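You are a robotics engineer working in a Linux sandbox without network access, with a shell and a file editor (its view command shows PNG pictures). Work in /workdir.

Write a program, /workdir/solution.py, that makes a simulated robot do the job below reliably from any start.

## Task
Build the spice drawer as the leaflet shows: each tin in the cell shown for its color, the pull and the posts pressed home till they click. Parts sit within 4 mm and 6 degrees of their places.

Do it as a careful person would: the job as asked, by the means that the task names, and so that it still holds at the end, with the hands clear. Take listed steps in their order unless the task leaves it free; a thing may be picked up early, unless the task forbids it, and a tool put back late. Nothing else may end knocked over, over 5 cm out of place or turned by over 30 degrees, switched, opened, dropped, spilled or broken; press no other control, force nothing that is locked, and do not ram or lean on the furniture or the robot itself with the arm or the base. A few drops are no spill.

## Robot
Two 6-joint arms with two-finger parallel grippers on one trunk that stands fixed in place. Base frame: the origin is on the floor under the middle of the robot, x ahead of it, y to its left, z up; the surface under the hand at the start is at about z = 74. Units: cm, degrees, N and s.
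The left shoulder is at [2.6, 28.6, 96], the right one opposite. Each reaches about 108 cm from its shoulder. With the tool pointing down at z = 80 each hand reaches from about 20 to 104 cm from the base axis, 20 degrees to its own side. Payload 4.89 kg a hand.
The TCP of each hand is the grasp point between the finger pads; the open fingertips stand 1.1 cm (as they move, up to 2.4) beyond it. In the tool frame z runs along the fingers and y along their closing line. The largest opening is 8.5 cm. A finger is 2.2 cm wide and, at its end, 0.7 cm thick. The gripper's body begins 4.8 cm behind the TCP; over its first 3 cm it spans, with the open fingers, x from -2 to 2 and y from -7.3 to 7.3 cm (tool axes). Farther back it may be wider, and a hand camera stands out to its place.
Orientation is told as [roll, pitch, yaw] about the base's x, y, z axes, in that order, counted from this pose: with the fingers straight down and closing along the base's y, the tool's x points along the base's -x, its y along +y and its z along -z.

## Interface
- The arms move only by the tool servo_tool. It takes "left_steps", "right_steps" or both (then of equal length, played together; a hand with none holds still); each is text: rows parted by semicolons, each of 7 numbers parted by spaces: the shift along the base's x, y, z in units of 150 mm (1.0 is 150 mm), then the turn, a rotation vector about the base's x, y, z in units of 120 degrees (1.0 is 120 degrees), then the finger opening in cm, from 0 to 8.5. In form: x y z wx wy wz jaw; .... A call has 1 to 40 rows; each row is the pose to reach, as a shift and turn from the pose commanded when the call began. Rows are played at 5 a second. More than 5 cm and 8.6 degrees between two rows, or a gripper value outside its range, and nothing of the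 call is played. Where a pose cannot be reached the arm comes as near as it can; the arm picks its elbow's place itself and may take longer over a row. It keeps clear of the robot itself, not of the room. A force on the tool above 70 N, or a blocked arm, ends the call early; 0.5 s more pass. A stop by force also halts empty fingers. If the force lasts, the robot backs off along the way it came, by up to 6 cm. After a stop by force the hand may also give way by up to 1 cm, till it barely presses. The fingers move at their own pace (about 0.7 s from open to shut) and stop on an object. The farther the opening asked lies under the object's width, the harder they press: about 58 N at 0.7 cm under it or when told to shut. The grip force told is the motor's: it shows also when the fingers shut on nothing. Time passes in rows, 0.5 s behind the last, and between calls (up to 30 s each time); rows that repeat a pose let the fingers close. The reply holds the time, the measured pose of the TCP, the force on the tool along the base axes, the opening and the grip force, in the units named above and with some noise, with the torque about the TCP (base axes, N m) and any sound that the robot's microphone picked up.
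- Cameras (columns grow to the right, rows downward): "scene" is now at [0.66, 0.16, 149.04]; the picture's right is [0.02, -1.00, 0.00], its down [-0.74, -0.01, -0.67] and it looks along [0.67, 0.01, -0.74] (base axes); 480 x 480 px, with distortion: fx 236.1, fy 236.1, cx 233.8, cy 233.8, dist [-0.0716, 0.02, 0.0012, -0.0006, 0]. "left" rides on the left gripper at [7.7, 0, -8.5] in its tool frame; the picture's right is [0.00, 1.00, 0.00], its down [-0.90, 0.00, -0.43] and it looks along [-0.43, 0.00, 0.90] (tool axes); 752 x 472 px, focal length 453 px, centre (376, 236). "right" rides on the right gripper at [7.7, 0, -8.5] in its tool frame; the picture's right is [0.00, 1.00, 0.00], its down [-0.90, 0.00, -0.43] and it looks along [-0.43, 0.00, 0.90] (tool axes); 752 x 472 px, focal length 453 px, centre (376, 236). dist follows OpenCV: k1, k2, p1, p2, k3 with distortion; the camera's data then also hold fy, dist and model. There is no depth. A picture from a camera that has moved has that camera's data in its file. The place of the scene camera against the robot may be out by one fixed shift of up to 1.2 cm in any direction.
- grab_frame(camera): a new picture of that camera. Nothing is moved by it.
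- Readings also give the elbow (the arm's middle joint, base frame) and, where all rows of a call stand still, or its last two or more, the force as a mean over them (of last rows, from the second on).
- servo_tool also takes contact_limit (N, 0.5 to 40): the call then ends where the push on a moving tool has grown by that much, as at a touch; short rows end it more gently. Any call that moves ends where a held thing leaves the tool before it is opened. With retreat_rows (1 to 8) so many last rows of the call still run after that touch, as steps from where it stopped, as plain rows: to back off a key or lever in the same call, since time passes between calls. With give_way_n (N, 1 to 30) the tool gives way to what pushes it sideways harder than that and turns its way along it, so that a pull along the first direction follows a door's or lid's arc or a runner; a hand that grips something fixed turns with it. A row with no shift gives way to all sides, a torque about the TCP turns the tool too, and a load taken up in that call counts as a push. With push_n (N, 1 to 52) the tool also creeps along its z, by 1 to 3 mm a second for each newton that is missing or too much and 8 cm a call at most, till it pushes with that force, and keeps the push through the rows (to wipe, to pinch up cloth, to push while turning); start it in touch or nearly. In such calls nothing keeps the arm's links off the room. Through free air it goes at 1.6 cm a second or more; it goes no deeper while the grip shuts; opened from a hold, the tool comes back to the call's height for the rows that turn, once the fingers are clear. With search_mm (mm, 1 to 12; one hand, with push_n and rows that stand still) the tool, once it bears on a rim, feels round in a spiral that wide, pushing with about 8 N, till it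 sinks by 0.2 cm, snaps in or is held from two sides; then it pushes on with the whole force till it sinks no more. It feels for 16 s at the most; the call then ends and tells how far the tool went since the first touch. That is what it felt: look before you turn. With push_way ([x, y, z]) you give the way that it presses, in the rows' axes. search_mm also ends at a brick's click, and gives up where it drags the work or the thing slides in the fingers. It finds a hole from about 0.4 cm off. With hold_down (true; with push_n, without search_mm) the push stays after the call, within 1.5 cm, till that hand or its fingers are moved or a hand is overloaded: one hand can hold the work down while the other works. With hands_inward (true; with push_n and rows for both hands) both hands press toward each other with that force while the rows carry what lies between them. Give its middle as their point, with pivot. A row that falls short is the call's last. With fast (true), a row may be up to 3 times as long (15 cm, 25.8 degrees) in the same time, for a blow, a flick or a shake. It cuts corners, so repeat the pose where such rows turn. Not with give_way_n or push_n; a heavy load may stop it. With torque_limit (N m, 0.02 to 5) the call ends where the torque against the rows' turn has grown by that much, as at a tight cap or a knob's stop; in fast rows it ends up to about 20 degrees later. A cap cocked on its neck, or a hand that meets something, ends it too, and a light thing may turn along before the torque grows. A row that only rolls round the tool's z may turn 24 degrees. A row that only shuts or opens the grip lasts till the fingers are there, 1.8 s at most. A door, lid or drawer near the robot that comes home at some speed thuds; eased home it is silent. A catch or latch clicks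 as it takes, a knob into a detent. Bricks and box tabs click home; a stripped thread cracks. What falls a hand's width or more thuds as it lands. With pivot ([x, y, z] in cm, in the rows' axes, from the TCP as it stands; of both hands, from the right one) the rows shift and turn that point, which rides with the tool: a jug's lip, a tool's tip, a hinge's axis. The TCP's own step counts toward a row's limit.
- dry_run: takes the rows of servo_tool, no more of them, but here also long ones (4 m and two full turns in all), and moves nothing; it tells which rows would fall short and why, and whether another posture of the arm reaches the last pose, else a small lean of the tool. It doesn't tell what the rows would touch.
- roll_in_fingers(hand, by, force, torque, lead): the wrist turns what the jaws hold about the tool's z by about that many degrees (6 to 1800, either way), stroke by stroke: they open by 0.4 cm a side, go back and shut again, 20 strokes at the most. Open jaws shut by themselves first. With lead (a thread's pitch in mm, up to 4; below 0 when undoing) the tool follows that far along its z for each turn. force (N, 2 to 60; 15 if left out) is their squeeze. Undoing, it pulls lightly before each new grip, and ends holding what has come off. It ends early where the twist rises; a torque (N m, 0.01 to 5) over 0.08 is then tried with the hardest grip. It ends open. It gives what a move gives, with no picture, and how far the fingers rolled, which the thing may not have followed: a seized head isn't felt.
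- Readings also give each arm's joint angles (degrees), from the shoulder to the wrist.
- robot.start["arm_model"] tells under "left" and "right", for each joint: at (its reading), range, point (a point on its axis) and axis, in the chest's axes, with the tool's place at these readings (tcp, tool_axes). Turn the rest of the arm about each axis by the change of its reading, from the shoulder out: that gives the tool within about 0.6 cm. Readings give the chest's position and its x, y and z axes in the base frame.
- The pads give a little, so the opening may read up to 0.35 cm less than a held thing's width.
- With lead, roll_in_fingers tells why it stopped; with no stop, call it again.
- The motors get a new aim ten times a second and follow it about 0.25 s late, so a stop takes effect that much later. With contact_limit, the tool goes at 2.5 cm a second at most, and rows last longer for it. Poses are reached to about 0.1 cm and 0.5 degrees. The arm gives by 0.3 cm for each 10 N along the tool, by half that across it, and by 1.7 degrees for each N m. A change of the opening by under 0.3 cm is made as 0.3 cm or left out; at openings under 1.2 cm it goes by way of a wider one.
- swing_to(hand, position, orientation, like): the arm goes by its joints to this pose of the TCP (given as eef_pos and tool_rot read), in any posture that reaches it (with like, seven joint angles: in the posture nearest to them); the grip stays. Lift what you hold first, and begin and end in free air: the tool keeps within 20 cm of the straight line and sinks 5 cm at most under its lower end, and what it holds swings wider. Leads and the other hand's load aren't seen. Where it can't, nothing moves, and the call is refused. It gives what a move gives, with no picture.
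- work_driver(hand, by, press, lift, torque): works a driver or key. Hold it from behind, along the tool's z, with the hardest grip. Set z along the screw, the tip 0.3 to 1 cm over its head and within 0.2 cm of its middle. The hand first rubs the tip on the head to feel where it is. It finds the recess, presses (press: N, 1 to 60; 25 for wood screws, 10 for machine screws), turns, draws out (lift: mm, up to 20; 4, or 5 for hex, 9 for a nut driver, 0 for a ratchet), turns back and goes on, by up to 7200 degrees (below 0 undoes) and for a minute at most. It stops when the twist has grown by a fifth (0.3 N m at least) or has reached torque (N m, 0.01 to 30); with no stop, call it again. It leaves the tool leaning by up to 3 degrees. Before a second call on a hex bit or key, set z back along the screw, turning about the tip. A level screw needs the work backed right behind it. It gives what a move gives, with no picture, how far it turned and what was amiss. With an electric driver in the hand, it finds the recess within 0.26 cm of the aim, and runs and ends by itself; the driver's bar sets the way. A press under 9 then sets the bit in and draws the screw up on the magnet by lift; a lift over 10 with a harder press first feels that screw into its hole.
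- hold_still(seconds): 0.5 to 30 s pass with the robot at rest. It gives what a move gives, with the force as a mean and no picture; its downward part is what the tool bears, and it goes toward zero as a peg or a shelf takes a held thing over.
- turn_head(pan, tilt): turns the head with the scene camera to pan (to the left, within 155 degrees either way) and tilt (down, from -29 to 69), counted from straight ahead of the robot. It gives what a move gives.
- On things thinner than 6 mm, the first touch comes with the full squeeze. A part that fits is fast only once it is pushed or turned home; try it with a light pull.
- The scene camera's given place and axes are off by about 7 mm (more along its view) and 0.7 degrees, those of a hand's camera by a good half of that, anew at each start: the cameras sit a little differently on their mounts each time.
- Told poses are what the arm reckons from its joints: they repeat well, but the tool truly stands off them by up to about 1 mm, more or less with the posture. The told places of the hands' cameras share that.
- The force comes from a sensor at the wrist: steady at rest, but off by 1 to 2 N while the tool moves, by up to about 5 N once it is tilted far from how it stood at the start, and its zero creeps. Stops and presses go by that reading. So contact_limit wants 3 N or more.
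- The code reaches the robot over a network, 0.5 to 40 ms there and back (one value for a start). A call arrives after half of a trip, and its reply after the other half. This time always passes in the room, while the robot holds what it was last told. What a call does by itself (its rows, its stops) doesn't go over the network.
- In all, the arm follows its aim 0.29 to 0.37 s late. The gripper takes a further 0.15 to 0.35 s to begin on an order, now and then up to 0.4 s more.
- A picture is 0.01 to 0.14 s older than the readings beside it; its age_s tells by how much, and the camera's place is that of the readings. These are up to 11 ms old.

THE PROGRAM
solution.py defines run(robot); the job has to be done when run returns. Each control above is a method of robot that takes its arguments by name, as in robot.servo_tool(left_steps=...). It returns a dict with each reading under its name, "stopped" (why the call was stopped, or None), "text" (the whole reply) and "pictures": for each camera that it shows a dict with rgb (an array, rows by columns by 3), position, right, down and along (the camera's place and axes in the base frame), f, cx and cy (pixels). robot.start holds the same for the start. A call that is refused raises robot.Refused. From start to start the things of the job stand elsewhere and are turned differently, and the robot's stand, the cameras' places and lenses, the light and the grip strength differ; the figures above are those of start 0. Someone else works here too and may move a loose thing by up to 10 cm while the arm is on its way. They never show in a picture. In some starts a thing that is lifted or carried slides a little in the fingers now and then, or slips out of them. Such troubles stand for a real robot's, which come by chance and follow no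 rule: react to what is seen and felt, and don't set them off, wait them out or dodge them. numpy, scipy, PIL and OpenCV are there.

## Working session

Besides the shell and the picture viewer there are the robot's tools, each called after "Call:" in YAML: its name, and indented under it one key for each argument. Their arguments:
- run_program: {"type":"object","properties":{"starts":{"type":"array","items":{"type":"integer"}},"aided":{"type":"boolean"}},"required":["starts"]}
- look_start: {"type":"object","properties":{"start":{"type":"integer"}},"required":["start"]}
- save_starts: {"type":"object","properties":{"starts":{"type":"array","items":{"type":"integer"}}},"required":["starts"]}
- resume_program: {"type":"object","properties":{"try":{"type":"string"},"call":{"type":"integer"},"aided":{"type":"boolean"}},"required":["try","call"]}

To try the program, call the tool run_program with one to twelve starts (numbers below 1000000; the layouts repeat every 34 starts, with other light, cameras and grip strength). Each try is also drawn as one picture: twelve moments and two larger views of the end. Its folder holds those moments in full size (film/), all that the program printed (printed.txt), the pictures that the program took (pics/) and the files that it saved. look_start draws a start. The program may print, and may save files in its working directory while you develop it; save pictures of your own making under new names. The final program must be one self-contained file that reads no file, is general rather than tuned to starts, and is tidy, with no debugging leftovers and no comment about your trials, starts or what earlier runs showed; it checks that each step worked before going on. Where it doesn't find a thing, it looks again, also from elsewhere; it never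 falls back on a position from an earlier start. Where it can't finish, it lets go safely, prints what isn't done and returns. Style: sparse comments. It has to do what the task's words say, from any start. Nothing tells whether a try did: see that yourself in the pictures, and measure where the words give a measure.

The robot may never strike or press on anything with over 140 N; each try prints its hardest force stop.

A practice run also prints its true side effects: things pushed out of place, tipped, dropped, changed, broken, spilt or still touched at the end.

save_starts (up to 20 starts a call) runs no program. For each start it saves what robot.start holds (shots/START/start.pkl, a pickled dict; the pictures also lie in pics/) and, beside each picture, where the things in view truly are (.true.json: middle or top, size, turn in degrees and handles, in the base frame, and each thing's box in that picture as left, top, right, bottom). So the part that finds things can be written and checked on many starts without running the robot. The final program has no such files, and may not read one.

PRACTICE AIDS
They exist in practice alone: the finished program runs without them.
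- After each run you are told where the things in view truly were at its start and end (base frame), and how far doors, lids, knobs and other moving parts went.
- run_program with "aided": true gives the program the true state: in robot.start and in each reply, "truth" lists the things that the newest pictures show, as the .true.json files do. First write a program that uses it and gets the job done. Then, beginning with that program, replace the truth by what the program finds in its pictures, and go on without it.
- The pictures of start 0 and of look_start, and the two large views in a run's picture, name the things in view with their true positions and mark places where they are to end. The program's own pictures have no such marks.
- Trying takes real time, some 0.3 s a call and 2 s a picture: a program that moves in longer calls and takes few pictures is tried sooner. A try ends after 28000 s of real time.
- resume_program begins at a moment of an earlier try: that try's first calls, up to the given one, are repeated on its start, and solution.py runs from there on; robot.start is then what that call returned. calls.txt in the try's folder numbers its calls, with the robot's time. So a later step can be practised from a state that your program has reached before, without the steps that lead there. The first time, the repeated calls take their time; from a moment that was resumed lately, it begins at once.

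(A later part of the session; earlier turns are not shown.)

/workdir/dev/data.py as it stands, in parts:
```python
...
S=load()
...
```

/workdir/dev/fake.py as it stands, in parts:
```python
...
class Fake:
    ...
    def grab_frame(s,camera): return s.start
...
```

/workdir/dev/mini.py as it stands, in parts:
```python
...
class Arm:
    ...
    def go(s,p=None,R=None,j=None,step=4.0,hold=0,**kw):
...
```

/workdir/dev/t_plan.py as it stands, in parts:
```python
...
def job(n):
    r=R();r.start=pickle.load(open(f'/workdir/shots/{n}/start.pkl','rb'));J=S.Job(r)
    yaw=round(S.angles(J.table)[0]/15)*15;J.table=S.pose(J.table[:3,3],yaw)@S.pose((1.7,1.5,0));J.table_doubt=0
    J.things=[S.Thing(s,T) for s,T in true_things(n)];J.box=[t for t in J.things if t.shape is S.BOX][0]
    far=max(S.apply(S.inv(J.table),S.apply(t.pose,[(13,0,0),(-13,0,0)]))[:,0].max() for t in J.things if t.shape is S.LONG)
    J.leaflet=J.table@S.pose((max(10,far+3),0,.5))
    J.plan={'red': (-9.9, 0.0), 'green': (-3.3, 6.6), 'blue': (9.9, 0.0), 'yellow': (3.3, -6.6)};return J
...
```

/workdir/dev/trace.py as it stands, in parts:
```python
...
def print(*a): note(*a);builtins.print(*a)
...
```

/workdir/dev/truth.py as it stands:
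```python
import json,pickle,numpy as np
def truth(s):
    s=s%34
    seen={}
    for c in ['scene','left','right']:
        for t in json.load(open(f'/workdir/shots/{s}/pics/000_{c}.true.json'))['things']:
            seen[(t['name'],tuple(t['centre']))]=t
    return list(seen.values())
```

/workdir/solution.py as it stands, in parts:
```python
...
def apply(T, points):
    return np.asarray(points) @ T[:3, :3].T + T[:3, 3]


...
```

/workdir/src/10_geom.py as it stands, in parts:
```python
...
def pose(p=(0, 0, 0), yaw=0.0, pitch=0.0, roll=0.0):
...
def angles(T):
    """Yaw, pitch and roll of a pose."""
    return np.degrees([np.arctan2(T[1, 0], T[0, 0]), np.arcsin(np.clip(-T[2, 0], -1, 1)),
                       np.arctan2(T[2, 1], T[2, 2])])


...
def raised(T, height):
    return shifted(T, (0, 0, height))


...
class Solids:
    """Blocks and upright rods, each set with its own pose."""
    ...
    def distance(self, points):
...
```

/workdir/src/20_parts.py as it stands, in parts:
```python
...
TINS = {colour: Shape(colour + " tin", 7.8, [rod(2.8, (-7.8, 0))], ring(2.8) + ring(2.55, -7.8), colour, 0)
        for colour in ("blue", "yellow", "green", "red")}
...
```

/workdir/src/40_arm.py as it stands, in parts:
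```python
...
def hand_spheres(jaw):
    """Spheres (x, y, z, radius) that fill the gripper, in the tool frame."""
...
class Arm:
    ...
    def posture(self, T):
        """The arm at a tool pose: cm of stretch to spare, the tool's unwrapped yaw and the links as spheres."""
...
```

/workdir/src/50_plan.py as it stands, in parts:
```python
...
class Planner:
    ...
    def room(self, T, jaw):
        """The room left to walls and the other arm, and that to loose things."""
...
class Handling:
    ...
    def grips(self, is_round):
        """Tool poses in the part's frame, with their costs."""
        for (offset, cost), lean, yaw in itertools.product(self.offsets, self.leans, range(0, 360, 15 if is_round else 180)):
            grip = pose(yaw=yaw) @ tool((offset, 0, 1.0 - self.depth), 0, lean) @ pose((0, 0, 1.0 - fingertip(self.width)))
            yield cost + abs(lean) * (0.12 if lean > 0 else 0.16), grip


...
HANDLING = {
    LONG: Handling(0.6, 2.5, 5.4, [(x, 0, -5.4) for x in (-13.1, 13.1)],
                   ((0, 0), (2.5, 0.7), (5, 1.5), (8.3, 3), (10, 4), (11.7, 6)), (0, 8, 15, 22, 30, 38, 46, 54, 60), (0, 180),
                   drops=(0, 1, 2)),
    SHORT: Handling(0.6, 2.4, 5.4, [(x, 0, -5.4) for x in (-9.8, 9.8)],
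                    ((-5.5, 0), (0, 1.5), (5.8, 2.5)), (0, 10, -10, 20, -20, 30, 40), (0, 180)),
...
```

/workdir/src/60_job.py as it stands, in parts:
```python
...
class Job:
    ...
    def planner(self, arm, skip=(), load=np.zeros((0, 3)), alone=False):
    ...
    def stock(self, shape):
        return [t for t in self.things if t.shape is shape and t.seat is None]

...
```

View /workdir/tmp/m.png

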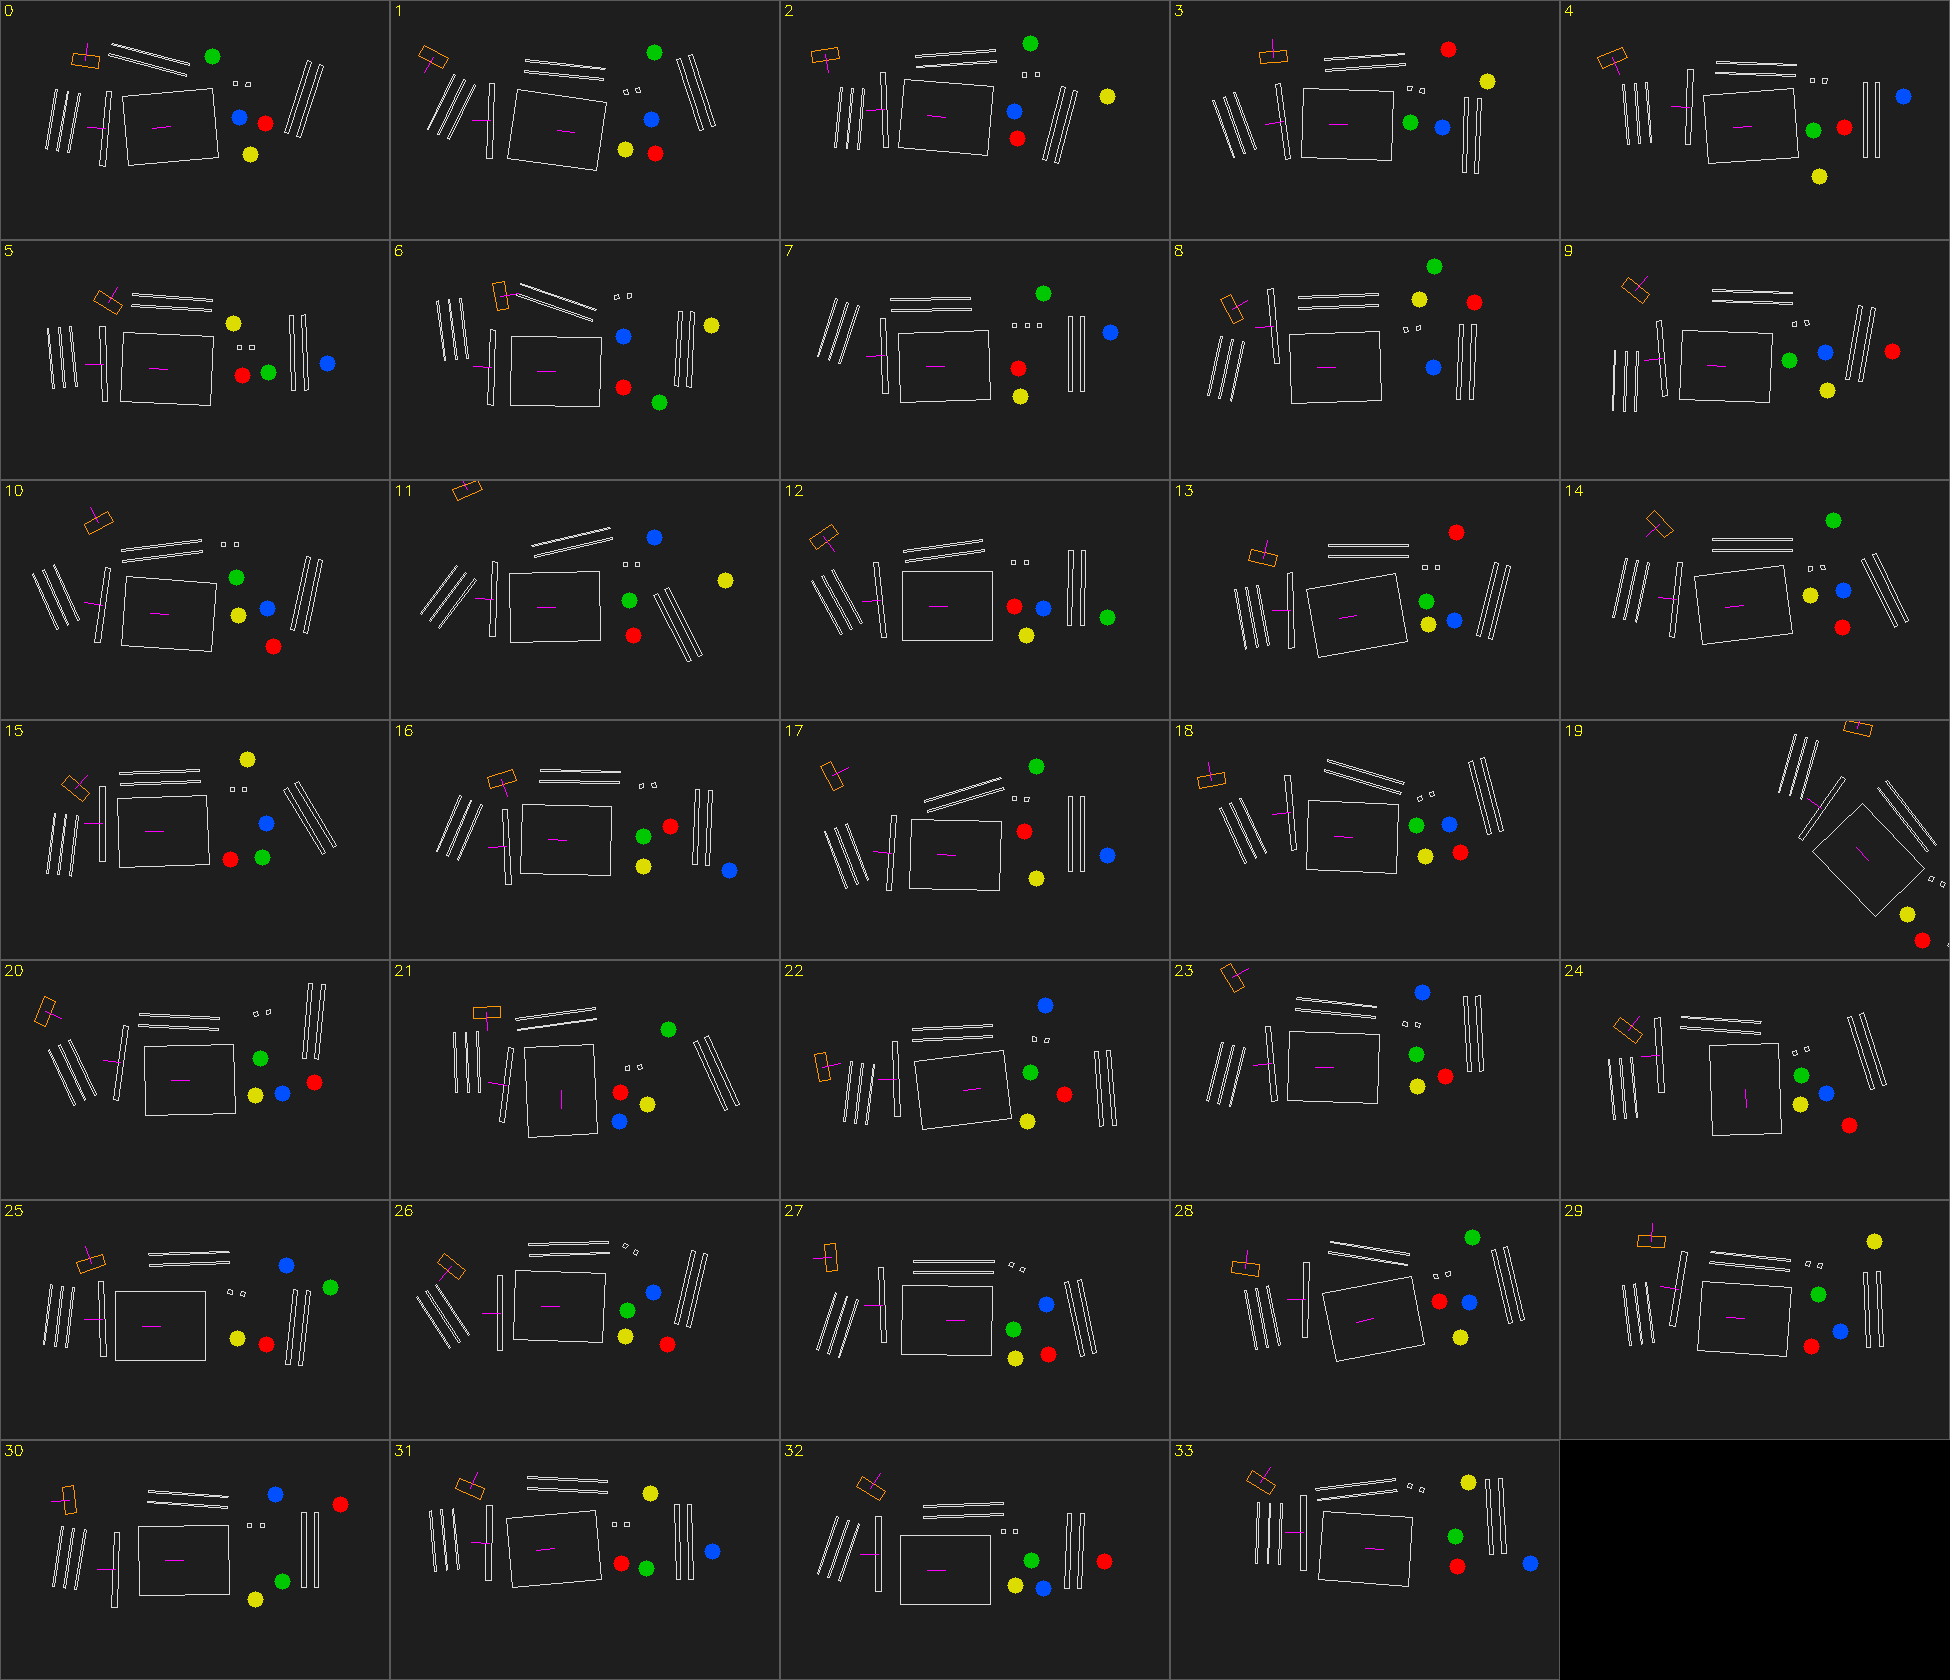

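```bash
cd /workdir && cat > dev/t_x.py <<'E'
from t_plan import *
J=job(26)
for a in J.arms: print(a.name,a.base,a.ranges.tolist())
print(J.table[:3,3])
for n in range(34):
    print(n,[ (t['name'],t['centre'],t['size'],t['yaw']) for t in truth(n) if not any(k in t['name'] for k in ('tin','divider','post','rail','pull','front','box'))])
print(truth(0)[0])
E
cd dev && python3 t_x.py | grep -v '\[\]'; cat reach.py; cat ../runs/013_start32/calls.txt | head -5; ls ../runs | head -40 | tr '\n' ' '
```

```text
right [  6.   -42.02  95.99] [[-170.0, 170.0], [-95.0, 112.0], [2.0, 164.0], [-66.0, 273.0], [-170.0, 170.0], [-175.0, 175.0]]
left [ 6.   41.98 95.99] [[-170.0, 170.0], [-95.0, 112.0], [2.0, 164.0], [-66.0, 273.0], [-170.0, 170.0], [-175.0, 175.0]]
[91.7  4.5 74. ]
{'name': 'spice drawer box', 'centre': [69.7, 3.2, 77.1], 'size': [30.0, 23.0, 6.2], 'yaw': -85.0, 'tilt': 0, 'foot_top_z': [74.0, 80.2], 'box': [580, 172, 752, 419]}
import sys; sys.path.insert(0,'/workdir/dev')
from truth import *
from scipy.spatial.transform import Rotation as Rot
R0=np.diag([-1.,1,-1])
def ext(h,p,z):
    s=1 if h=='left' else -1
    B=np.array([6,42*s,96.]);W=np.array(p)-24.2*z-B
    r=np.hypot(W[0],W[1]);a=np.arctan2(W[1],W[0])+np.arcsin(OFF[h]/r)
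    f=np.array([np.cos(a),np.sin(a),0]);n=np.array([-f[1],f[0],0])
    a5=np.cross(z,n);a5/=np.linalg.norm(a5)
    V=W-10*a5
    return np.hypot(V@f,V[2])
OFF={'left':13.4,'right':-13.4}
if __name__=='__main__':
  d=pickle.load(open('shots/0/start.pkl','rb'))
  for h in ['left','right']:
    m=d['arm_model'][h];print(ext(h,np.array(m['tcp'])+[0,0,96],np.array([0,0,-1.])), np.sqrt(42.5**2+39.2**2+2*42.5*39.2*np.cos(np.radians(m['at'][3]))))
  for s in range(34):
    T=truth(s);t=max([t for t in T if t['name']=='long divider'],key=lambda t:np.hypot(*t['centre'][:2]))
    a=np.radians(t['yaw']);u=np.array([np.cos(a),np.sin(a),0]);c=np.array(t['centre']);c[2]=80.3
    out=[]
    for off,lean in [(0,0),(0,20),(0,40),(5,20),(5,40),(10,0),(10,20),(10,40),(12,55)]:
        out.append(min(ext(h,c+sg*off*u,-np.cos(np.radians(lean))*np.array([0,0,1.])-sg*u*np.sin(np.radians(lean))) for h in OFF for sg in(1,-1)))
    p=([t for t in T if 'pull' in t['name']]+[dict(centre=[70,0,0],yaw=999)])[0]
    print(s,t['centre'],t['yaw'],np.round(out,1),'pull',p['centre'],p['yaw'],round(min(ext(h,p['centre'][:2]+[77],np.array([0,0,-1.])) for h in OFF),1))
1 2.3 s servo_tool
2 4.3 s servo_tool
3 4.3 s grab_frame
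4 5.8 s servo_tool
5 5.8 s grab_frame
003_start8 004_start8 005_start8 006_start8 007_start8 008_start8 009_start8 010_start0 010_start1 010_start11 010_start19 010_start2 010_start21 010_start23 010_start24 010_start25 010_start3 010_start31 010_start33 011_start17 011_start19 011_start32 011_start4 012_start17 012_start19 012_start32 012_start4 013_start17 013_start19 013_start32 013_start4 
```

```bash
cd /workdir && sed -n '/===== long/,$p' runs/013_start32/log.txt | head -16 | cut -c1-200; sed -n '/===== rail/,$p' runs/013_start32/log.txt | cut -c1-200; cat dev/exp3.py | head -30; cat dev/mini.py
```

```text
===== long divider
chose long divider right 2.4 grip [-0.19  0.   -0.12] [180.   8.   0.] put [-90.18   7.99   0.01] 2.2 0
    ~38 t: 94.8 r [86.64 -1.32 91.86] [-87.8   8.1  -0.2] e [0.05 0.27] F [-0.8  0.2  0.3] M [-0.03 -0.12 -0.01] w 8.51  
sight long divider #39 q 0.84 n 101 col 0.54 [-0.02 -0.01  0.02]
    ~40 t: 97.0 r [86.74 -1.28 83.89] [-88.1   8.1   0.1] e [0.06 0.26] F [-1.   0.3  0.5] M [-0.03 -0.14 -0.01] w 2.24  
    ~41 t: 99.7 r [86.71 -1.28 79.93] [-88.1   8.1   0.1] e [0.07 0.26] F [-0.6 -0.3  1.2] M [ 0.02 -0.09  0.  ] w 2.24 {'contact_limit': 5} 
    ~42 t: 101.8 r [86.66 -1.33 79.93] [-87.8   7.7   0.1] e [0.07 0.5 ] F [-1.1  0.2  0.6] M [-0.11 -0.16  0.  ] w 0.61  
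in hand #43 q 0.63 n 28 [-0.01 -0.    0.07] loose 0.67 [-0.02  0.11  1.37]
    ~44 t: 103.4 r [86.67 -1.35 82.9 ] [-87.7   7.8   0.1] e [0.04 0.14] F [-0.5  0.5 -0.9] M [-0.08 -0.07 -0.01] w 0.61  
    ~45 t: 106.0 r [65.24  4.33 88.09] [-90.4   7.5  -0.1] e [0.02 0.41] F [-0.1 -0.1  0.6] M [ 0.   -0.02 -0.01] w 0.61  
in hand #46 q 0.67 n 28 [-0.   -0.    0.05] loose 0.73 [ 0.01 -0.06  1.74]
base q 0.87 n 116 [ 0.01  0.   -0.03  0.07] [0.01 0.   0.01 0.02]
    ~47 t: 107.4 r [65.23  4.32 86.22] [-89.9   8.    0.4] e [0.07 0.44] F [-0.6 -0.4 -0.2] M [ 0.05 -0.07 -0.01] w 0.61  
in hand #48 q 0.67 n 28 [-0.   -0.    0.04] loose 0.70 [ 0.   -0.03  2.16]
base q 0.84 n 95 [ 0.01  0.01  0.01 -0.  ] [0.01 0.   0.01 0.03]
    ~49 t: 108.6 r [65.27  4.22 85.89] [-89.9   7.5  -0.1] e [0.11 0.07] F [-0.2  0.   0.6] M [-0.02 -0.01  0.01] w 0.61  
===== rail
chose rail right 1.0 grip [ 4.4 -0.   1.1] [180.  -0.   0.] put [-89.92   0.05  -0.01] 2.5999999999999996 0
    ~422 t: 680.4 r [ 70.8  -35.88  89.65] [-1.4  0.2  0.1] e [0.11 0.31] F [-0.1  0.4 -0.3] M [-0.05 -0.03  0.01] w 8.51  
sight rail #423 q 0.89 n 110 col 0.45 [-0.04 -0.02 -0.04]
    ~424 t: 682.8 r [ 70.71 -35.84  80.46] [-1.7 -0.2  0.1] e [0.06 0.23] F [-0.9  0.   0.3] M [ 0.   -0.15  0.01] w 2.62  
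    ~425 t: 684.9 r [ 70.76 -35.85  77.73] [-1.7 -0.2  0.1] e [0.03 0.23] F [-0.6  0.2  0.2] M [-0.02 -0.09  0.04] w 2.62 {'contact_limit': 5} 
    ~426 t: 687.0 r [ 70.76 -35.85  77.73] [-1.7 -0.2  0.1] e [0. 0.] F [-1.   0.5  0.7] M [-0.05 -0.1   0.03] w 1.41  
in hand #427 q 0.74 n 36 [-0.02 -0.02 -0.21] loose 0.77 [-0.02  0.08  0.57]
    ~428 t: 688.4 r [ 70.69 -35.84  79.78] [-1.7 -0.1  0.1] e [0.09 0.1 ] F [-0.6  0.  -1.4] M [ 0.02 -0.06  0.01] w 1.41  
    ~429 t: 692.6 r [58.29  9.06 89.59] [-89.8  -0.   -0.2] e [0.12 0.37] F [-0.5  0.3 -0.4] M [-0.01 -0.11  0.01] w 1.41  
in hand #430 q 0.65 n 36 [-0.02 -0.01 -0.18] loose 0.74 [-0.03 -0.1  -0.89]
base q 0.79 n 29 [ 0.05  0.05 -0.    0.07] [0.01 0.06 0.05 0.09]
    ~431 t: 694.0 r [58.25  8.95 87.81] [-90.3  -0.4   0.4] e [0.07 0.  ] F [-0.9  0.2 -0.6] M [ 0.03 -0.14  0.02] w 1.41  
in hand #432 q 0.68 n 36 [-0.02 -0.   -0.19] loose 0.73 [-0.03 -0.1  -0.67]
base q 0.00 n 0 [0. 0. 0. 0.] [0.8  0.8  0.05 1.5 ]
Not done: the box is not where it was
import json,time
def run(robot):
    L,R=Arm(robot,'left'),Arm(robot,'right')
    table=find_table(robot.start['pictures']['scene']);ty=angles(table)[0]
    print('table',table[:3,3],ty)
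    walls=[(table,[block((-35,35),(-60,60),(-4,0)),block((-150,60),(-61.5,-90),(-74,150)),block((36,70),(-90,150),(-74,150))]),
           (table@pose((12,0,0),0,30),[block((0,3),(-60,60),(0,32))]),(np.eye(4),[block((-10,21),(-57,57),(0,81))])]
    things=[(table,[block((-35,35),(-60,60),(0,13))])]
    other={L:R,R:L};log=[]
    def go(arm,poses,things):
        P=Planner(arm,other[arm],walls,things)
        for T in itertools.islice(poses(P),4):
            path=P.route(T,WIDE)
            if path: return arm.play(path+[T],WIDE)
        return False
    def park(arm):
        c=[tool((x,arm.side*y,z),w*arm.side) for x,y,z in ((42,42,106),(45,30,106),(40,20,106)) for w in (0,-30,30,-60,60)]
        print('park',go(arm,lambda P:(T for T in c if P.free(T,WIDE,2)),things))
    def look(arm,tag,poses,things=things):
        t=time.process_time()
        ok=go(arm,poses,things);print(tag,arm.name,ok,round(time.process_time()-t,2))
        if ok: robot.grab_frame(camera=arm.name);log.append(tag)
        return ok
    grid=[(-14,-42),(10,-42),(10,-14),(-14,-14),(-14,14),(10,14),(10,42),(-14,42)]
    box=[t for t in robot.start['truth'] if 'box' in t['name']][0];B=np.array(box['centre']);B[2]=80
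    todo=list(grid)
    for arm in (R,L):
        park(other[arm])
        for g in list(todo):
            p=apply(table,(*g,2))
import numpy as np, cv2, pickle, time, os
from scipy.spatial.transform import Rotation as Rot
R0=np.diag([-1.,1,-1])
def RM(r=0,p=0,y=0): return Rot.from_euler('xyz',[r,p,y],degrees=True).as_matrix()@R0
class Arm:
    def __init__(s,robot,h):
        s.r=robot;s.h=h;st=robot.start
        s.p=np.array(st[h+'_eef_pos']);s.R=RM(*st[h+'_tool_rot']);s.j=8.5
    def go(s,p=None,R=None,j=None,step=4.0,hold=0,**kw):
        p=s.p if p is None else np.array(p,float); R=s.R if R is None else R; j=s.j if j is None else j
        d=p-s.p; w=Rot.from_matrix(R@s.R.T).as_rotvec(degrees=True)
        n=max(1,int(np.ceil(max(np.linalg.norm(d)/step,np.linalg.norm(w)/7))))
        rows=[list(d*k/n/15)+list(w*k/n/120)+[j] for k in range(1,n+1)]
        rows+=[rows[-1]]*hold
        o=s.r.servo_tool(**{s.h+'_steps':';'.join(' '.join('%.5f'%v for v in r) for r in rows)},**kw)
        s.p,s.R,s.j=p,R,j
        if o['stopped']:
            s.p=np.array(o[s.h+'_eef_pos']);s.R=RM(*o[s.h+'_tool_rot'])
        print(s.h,'go',np.round(p,2),'->',o[s.h+'_eef_pos'],o[s.h+'_tool_rot'],o[s.h+'_contact_force'],o[s.h+'_gripper_width'],o['stopped'],list(o['pictures']))
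        return o
```

```bash
cd /workdir && cat dev/mini.py > solution.py && cat >> solution.py <<'E'

def run(robot):
    import builtins
    a=Arm(robot,'right');a.j=0
    p0,R0_=a.p.copy(),a.R.copy()
    def rep(tag,o): builtins.print('>>',tag,o['right_contact_force'],o['right_wrist_torque'],o['right_gripper_width'])
    for d in (0.2,0.5,1.0,2.0):
        rep(d,a.go(p0-[d,0,0],step=0.3,hold=2))
    p1=a.p.copy()
    for r in (3,6,9,12):
        Rm=Rot.from_euler('y',-r,degrees=True)
        piv=p1-[0,0,4.5]
        rep('roll %d'%r,a.go(piv+Rm.apply(p1-piv),Rm.as_matrix()@R0_,hold=2))
    robot.grab_frame(camera='right')
    for k in range(4):
        rep('up',a.go(a.p+Rm.apply([0,0,0.8]),hold=2))
    robot.grab_frame(camera='right')
E
sed -i "s/^        print(s.h,'go'.*$//" solution.py
```

```text
(no output)
```

Call:
resume_program:
  try: "013_start32"
  call: 42

```text
start 32: the program ran to its end; ended at 118 s after 14 calls; force stops 0; side effects: sp long0 is still touched; picture: runs/014_start32/film.png
truly, at the start (base frame, cm): spice drawer box middle [68.6, 4.9, 77.1], turned -90.0 degrees; long divider middle [86.7, -1.2, 77.3], turned -88.0 degrees; long divider middle [90.3, -1.1, 77.3], turned -88.0 degrees; short divider middle [76.9, 44.1, 77.3], turned -19.0 degrees; short divider middle [75.7, 40.5, 77.3], turned -19.0 degrees; short divider middle [74.5, 36.9, 77.3], turned -19.0 degrees; slotted drawer front middle [74.0, 27.2, 80.6], turned -90.0 degrees; paprika tin middle [71.4, -48.0, 77.9], turned -136.0 degrees; basil tin middle [71.9, -23.7, 77.9], turned -84.0 degrees; curry tin middle [63.5, -18.6, 77.9], turned -84.0 degrees; salt tin middle [62.4, -27.8, 77.9], turned -143.0 degrees; gallery rail middle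 [75.1, -36.1, 76.1], turned -2.0 degrees; gallery rail middle [75.0, -40.3, 76.1], turned -2.0 degrees; edge pull middle [95.7, 29.7, 74.9], turned 148.0 degrees; rail post middle [81.5, -14.4, 78.1], turned -89.0 degrees; rail post middle [81.6, -18.6, 78.1], turned -89.0 degrees
truly, at the end (base frame, cm): spice drawer box middle [68.6, 4.9, 77.1], turned -90.0 degrees; long divider middle [83.7, -1.3, 80.4], turned -88.0 degrees; long divider middle [87.6, -1.7, 78.9], turned -87.0 degrees; short divider middle [76.9, 44.1, 77.3], turned -19.0 degrees; short divider middle [75.7, 40.5, 77.3], turned -19.0 degrees; short divider middle [74.5, 36.9, 77.3], turned -19.0 degrees; slotted drawer front middle [74.0, 27.2, 80.6], turned -90.0 degrees; basil tin middle [71.9, -23.7, 77.9], turned -84.0 degrees; curry tin middle [63.5, -18.6, 77.9], turned -84.0 degrees; salt tin middle [62.4, -27.8, 77.9], turned -143.0 degrees; edge pull middle [95.7, 29.7, 74.9], turned 148.0 degrees; rail post middle [81.5, -14.4, 78.1], turned -89.0 degrees; rail post middle [81.6, -18.6, 78.1], turned -89.0 degrees; slotted rest middle [86.1, -1.1, 76.9], turned -87.0 degrees; drilled block middle [81.6, -20.7, 75.2], turned -89.0 degrees; drawer leaflet middle [106.0, -0.5, 87.3], turned -94.0 degrees
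>> 0.2 [0.0, -0.2, 0.7] [-0.05, -0.1, 0.0] 0.61
>> 0.5 [0.4, 0.5, 0.7] [-0.09, -0.04, 0.0] 0.61
>> 1.0 [0.2, -0.2, 0.7] [-0.05, -0.02, 0.01] 0.61
>> 2.0 [0.0, -0.6, 0.4] [0.06, -0.06, 0.01] 0.61
>> roll 3 [0.0, -0.2, 0.2] [0.05, -0.03, 0.01] 0.61
>> roll 6 [0.7, 0.0, 0.1] [0.02, 0.02, 0.03] 0.61
>> roll 9 [0.8, 0.2, 3.2] [0.29, 0.03, -0.02] 0.61
>> roll 12 [-0.1, -0.2, 4.5] [0.24, 0.03, 0.0] 0.61
>> up [-0.4, -0.2, -1.3] [-0.02, -0.06, -0.02] 0.61
>> up [-0.2, -0.8, -1.0] [0.0, -0.01, 0.0] 0.61
>> up [-0.9, 0.1, -0.8] [-0.1, -0.08, -0.05] 0.61
>> up [-0.6, -0.1, -1.3] [-0.08, -0.07, -0.03] 0.61
```

```bash
cd /workdir/dev && cat > t_x.py <<'E'
from t_plan import *
def detail(pl,T,jaw):
    p=pl.arm.posture(T)
    if p is None: return None
    hand=S.hand_spheres(jaw);body=np.r_[np.c_[S.apply(T,hand[:,:3]),hand[:,3]],p[2]]
    out=[p[0]]
    W=pl.walls
    for k in range(4):
        w=S.Solids.__new__(S.Solids);w.frames,w.half,w.round=W.frames[k:k+1],W.half[k:k+1],W.round[k:k+1]
        out.append((w.distance(body[:,:3])-body[:,3]).min())
    out.append(pl.room(T,jaw)[1]);return np.array(out)
def diag(n,sh,before,top=5):
    J=job(n)
    J.things=[t for t in J.things if t.shape not in before]
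    part=max(J.stock(sh),key=lambda t:t.pose[0,3] if sh is not S.RAIL else -t.pose[1,3]);how=S.HANDLING[sh]
    J.things=[t for t in J.things if t.shape is not sh or t is part]
    print(n,sh.name,part.pose[:2,3],S.angles(part.pose)[0],'table',J.table[:2,3],'leaf',J.leaflet[:2,3],'  spare table wall back leaflet things')
    rows=[]
    for arm in J.arms:
        pl=J.planner(arm,[part],alone=True)
        for c,g in how.grips(False):
            d=[detail(pl,S.raised(part.pose@g,h),how.width+2*how.gaps[1]) for h in (0,4,8)]
            if all(x is not None for x in d):
                d=np.min(d,0);rows.append((min(d[0]-1,*d[1:]),arm.name,g[:3,3].round(1),S.angles(g@S.DOWN).round(),d.round(1)))
    for r in sorted(rows,key=lambda r:-r[0])[:top]: print('   ',*r[1:])
for n in (11,14,29): diag(n,S.PULL,[S.LONG,S.SHORT,S.FRONT],4)
for n in (26,31,33): diag(n,S.LONG,[],2)
for n in (1,5,7,10,12,13,22,23,28,31): diag(n,S.RAIL,list(S.TINS.values()),1)
E
python3 t_x.py
```

```text
11 pull [108.8  34.2] 113.0 table [88.757  3.981] leaf [98.924  3.981]   spare table wall back leaflet things
14 pull [97.3 26.7] -137.0 table [87.7  0.5] leaf [97.7  0.5]   spare table wall back leaflet things
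    left [2.4 0.  0.9] [ 0. 20.  0.] [ 5.4  0.5 75.9 22.7 -0.4 10.2]
    left [2.6 0.  0.8] [ 0. 30.  0.] [ 7.5  0.5 72.9 24.3 -0.4  8.4]
    left [2.8 0.  0.7] [ 0. 40.  0.] [ 8.8  0.4 70.2 24.7 -0.5  5. ]
    left [2.2 0.  1. ] [ 0. 10.  0.] [ 3.   0.7 79.2 21.1 -0.6 11.9]
29 pull [98.1 29.5] 88.0 table [91.634 -3.07 ] leaf [101.634  -3.07 ]   spare table wall back leaflet things
26 long divider [97.5  0.4] -88.0 table [91.7  4.5] leaf [101.7   4.5]   spare table wall back leaflet things
    left [-12.9   0.   -0.8] [180.  60.   0.] [ 1.9  3.2 68.2 24.1  1.7  1.7]
    left [-11.2   0.   -0.8] [180.  60.   0.] [ 1.7  3.2 66.5 24.   1.6  0.8]
31 long divider [98.8  0.8] -93.0 table [92.599  8.087] leaf [102.599   8.087]   spare table wall back leaflet things
    right [12.8  0.  -0.7] [ 0. 54.  0.] [ 0.8  3.2  3.4 24.   2.   0.3]
    right [11.2  0.  -0.8] [ 0. 60.  0.] [ 0.8  3.2  3.5 23.9  1.5  0.5]
33 long divider [97.2 -1.9] -83.0 table [93.826 -4.893] leaf [103.826  -4.893]   spare table wall back leaflet things
    left [-3.5  0.  -0.5] [180.  46.   0.] [ 0.6  3.2 65.9 27.   4.4 -0.4]
    left [-5.9  0.  -0.4] [180.  38.   0.] [ 0.4  3.2 67.8 27.1  4.9 -0.3]
1 rail [ 81.8 -44. ] 18.0 table [89.652  5.036] leaf [99.652  5.036]   spare table wall back leaflet things
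    right [4.9 0.  1. ] [ 0. 20.  0.] [ 2.4  1.1 -0.4 26.2 23.4  0.5]
5 rail [ 74.5 -41.7] 2.0 table [89.7  5.5] leaf [99.7  5.5]   spare table wall back leaflet things
    right [-4.9  0.   1. ] [  0. -20.   0.] [36.5  1.1 -1.7 52.9 36.2  0.5]
7 rail [ 74.  -40.9] 0.0 table [89.7  5.5] leaf [99.7  5.5]   spare table wall back leaflet things
    right [-5.1  0.   0.9] [180.  30.   0.] [41.   1.  -0.7 52.1 36.3  0.4]
10 rail [ 73.2 -44.3] -12.0 table [88.7  5.5] leaf [98.7  5.5]   spare table wall back leaflet things
    right [-4.9  0.   1. ] [  0. -20.   0.] [37.5  1.1 -1.2 53.1 36.4  0.5]
12 rail [ 75.9 -41. ] -1.0 table [88.7  5.5] leaf [98.7  5.5]   spare table wall back leaflet things
    right [-5.1  0.   0.9] [180.  30.   0.] [39.1  1.  -0.6 49.2 34.   0.4]
13 rail [ 71.2 -49.9] -14.0 table [89.722  1.036] leaf [99.722  1.036]   spare table wall back leaflet things
    right [-4.9  0.   1. ] [  0. -20.   0.] [39.2  1.1 -0.5 56.1 39.2  0.5]
22 rail [ 69.4 -50.5] 4.0 table [88.7  0.5] leaf [98.7  0.5]   spare table wall back leaflet things
    right [-5.1  0.   0.9] [180.  30.   0.] [44.9  1.  -3.  55.7 42.2  0.4]
23 rail [ 87.5 -43.3] 3.0000000000000004 table [94.668  4.123] leaf [104.668   4.123]   spare table wall back leaflet things
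    right [ 4.6 -0.   1.1] [180. -10.   0.] [ 0.8  1.2 -2.  26.7 23.1  0.6]
28 rail [ 84.2 -54.6] 13.0 table [92.808 -3.911] leaf [102.808  -3.911]   spare table wall back leaflet things
    right [ 4.6 -0.   1.1] [180. -10.   0.] [ 3.7  1.2 -2.3 28.4 24.7  0.6]
31 rail [ 78.  -40.1] 1.0 table [92.599  8.087] leaf [102.599   8.087]   spare table wall back leaflet things
    right [-4.9  0.   1. ] [  0. -20.   0.] [33.   1.1 -3.  52.3 36.1  0.5]
```

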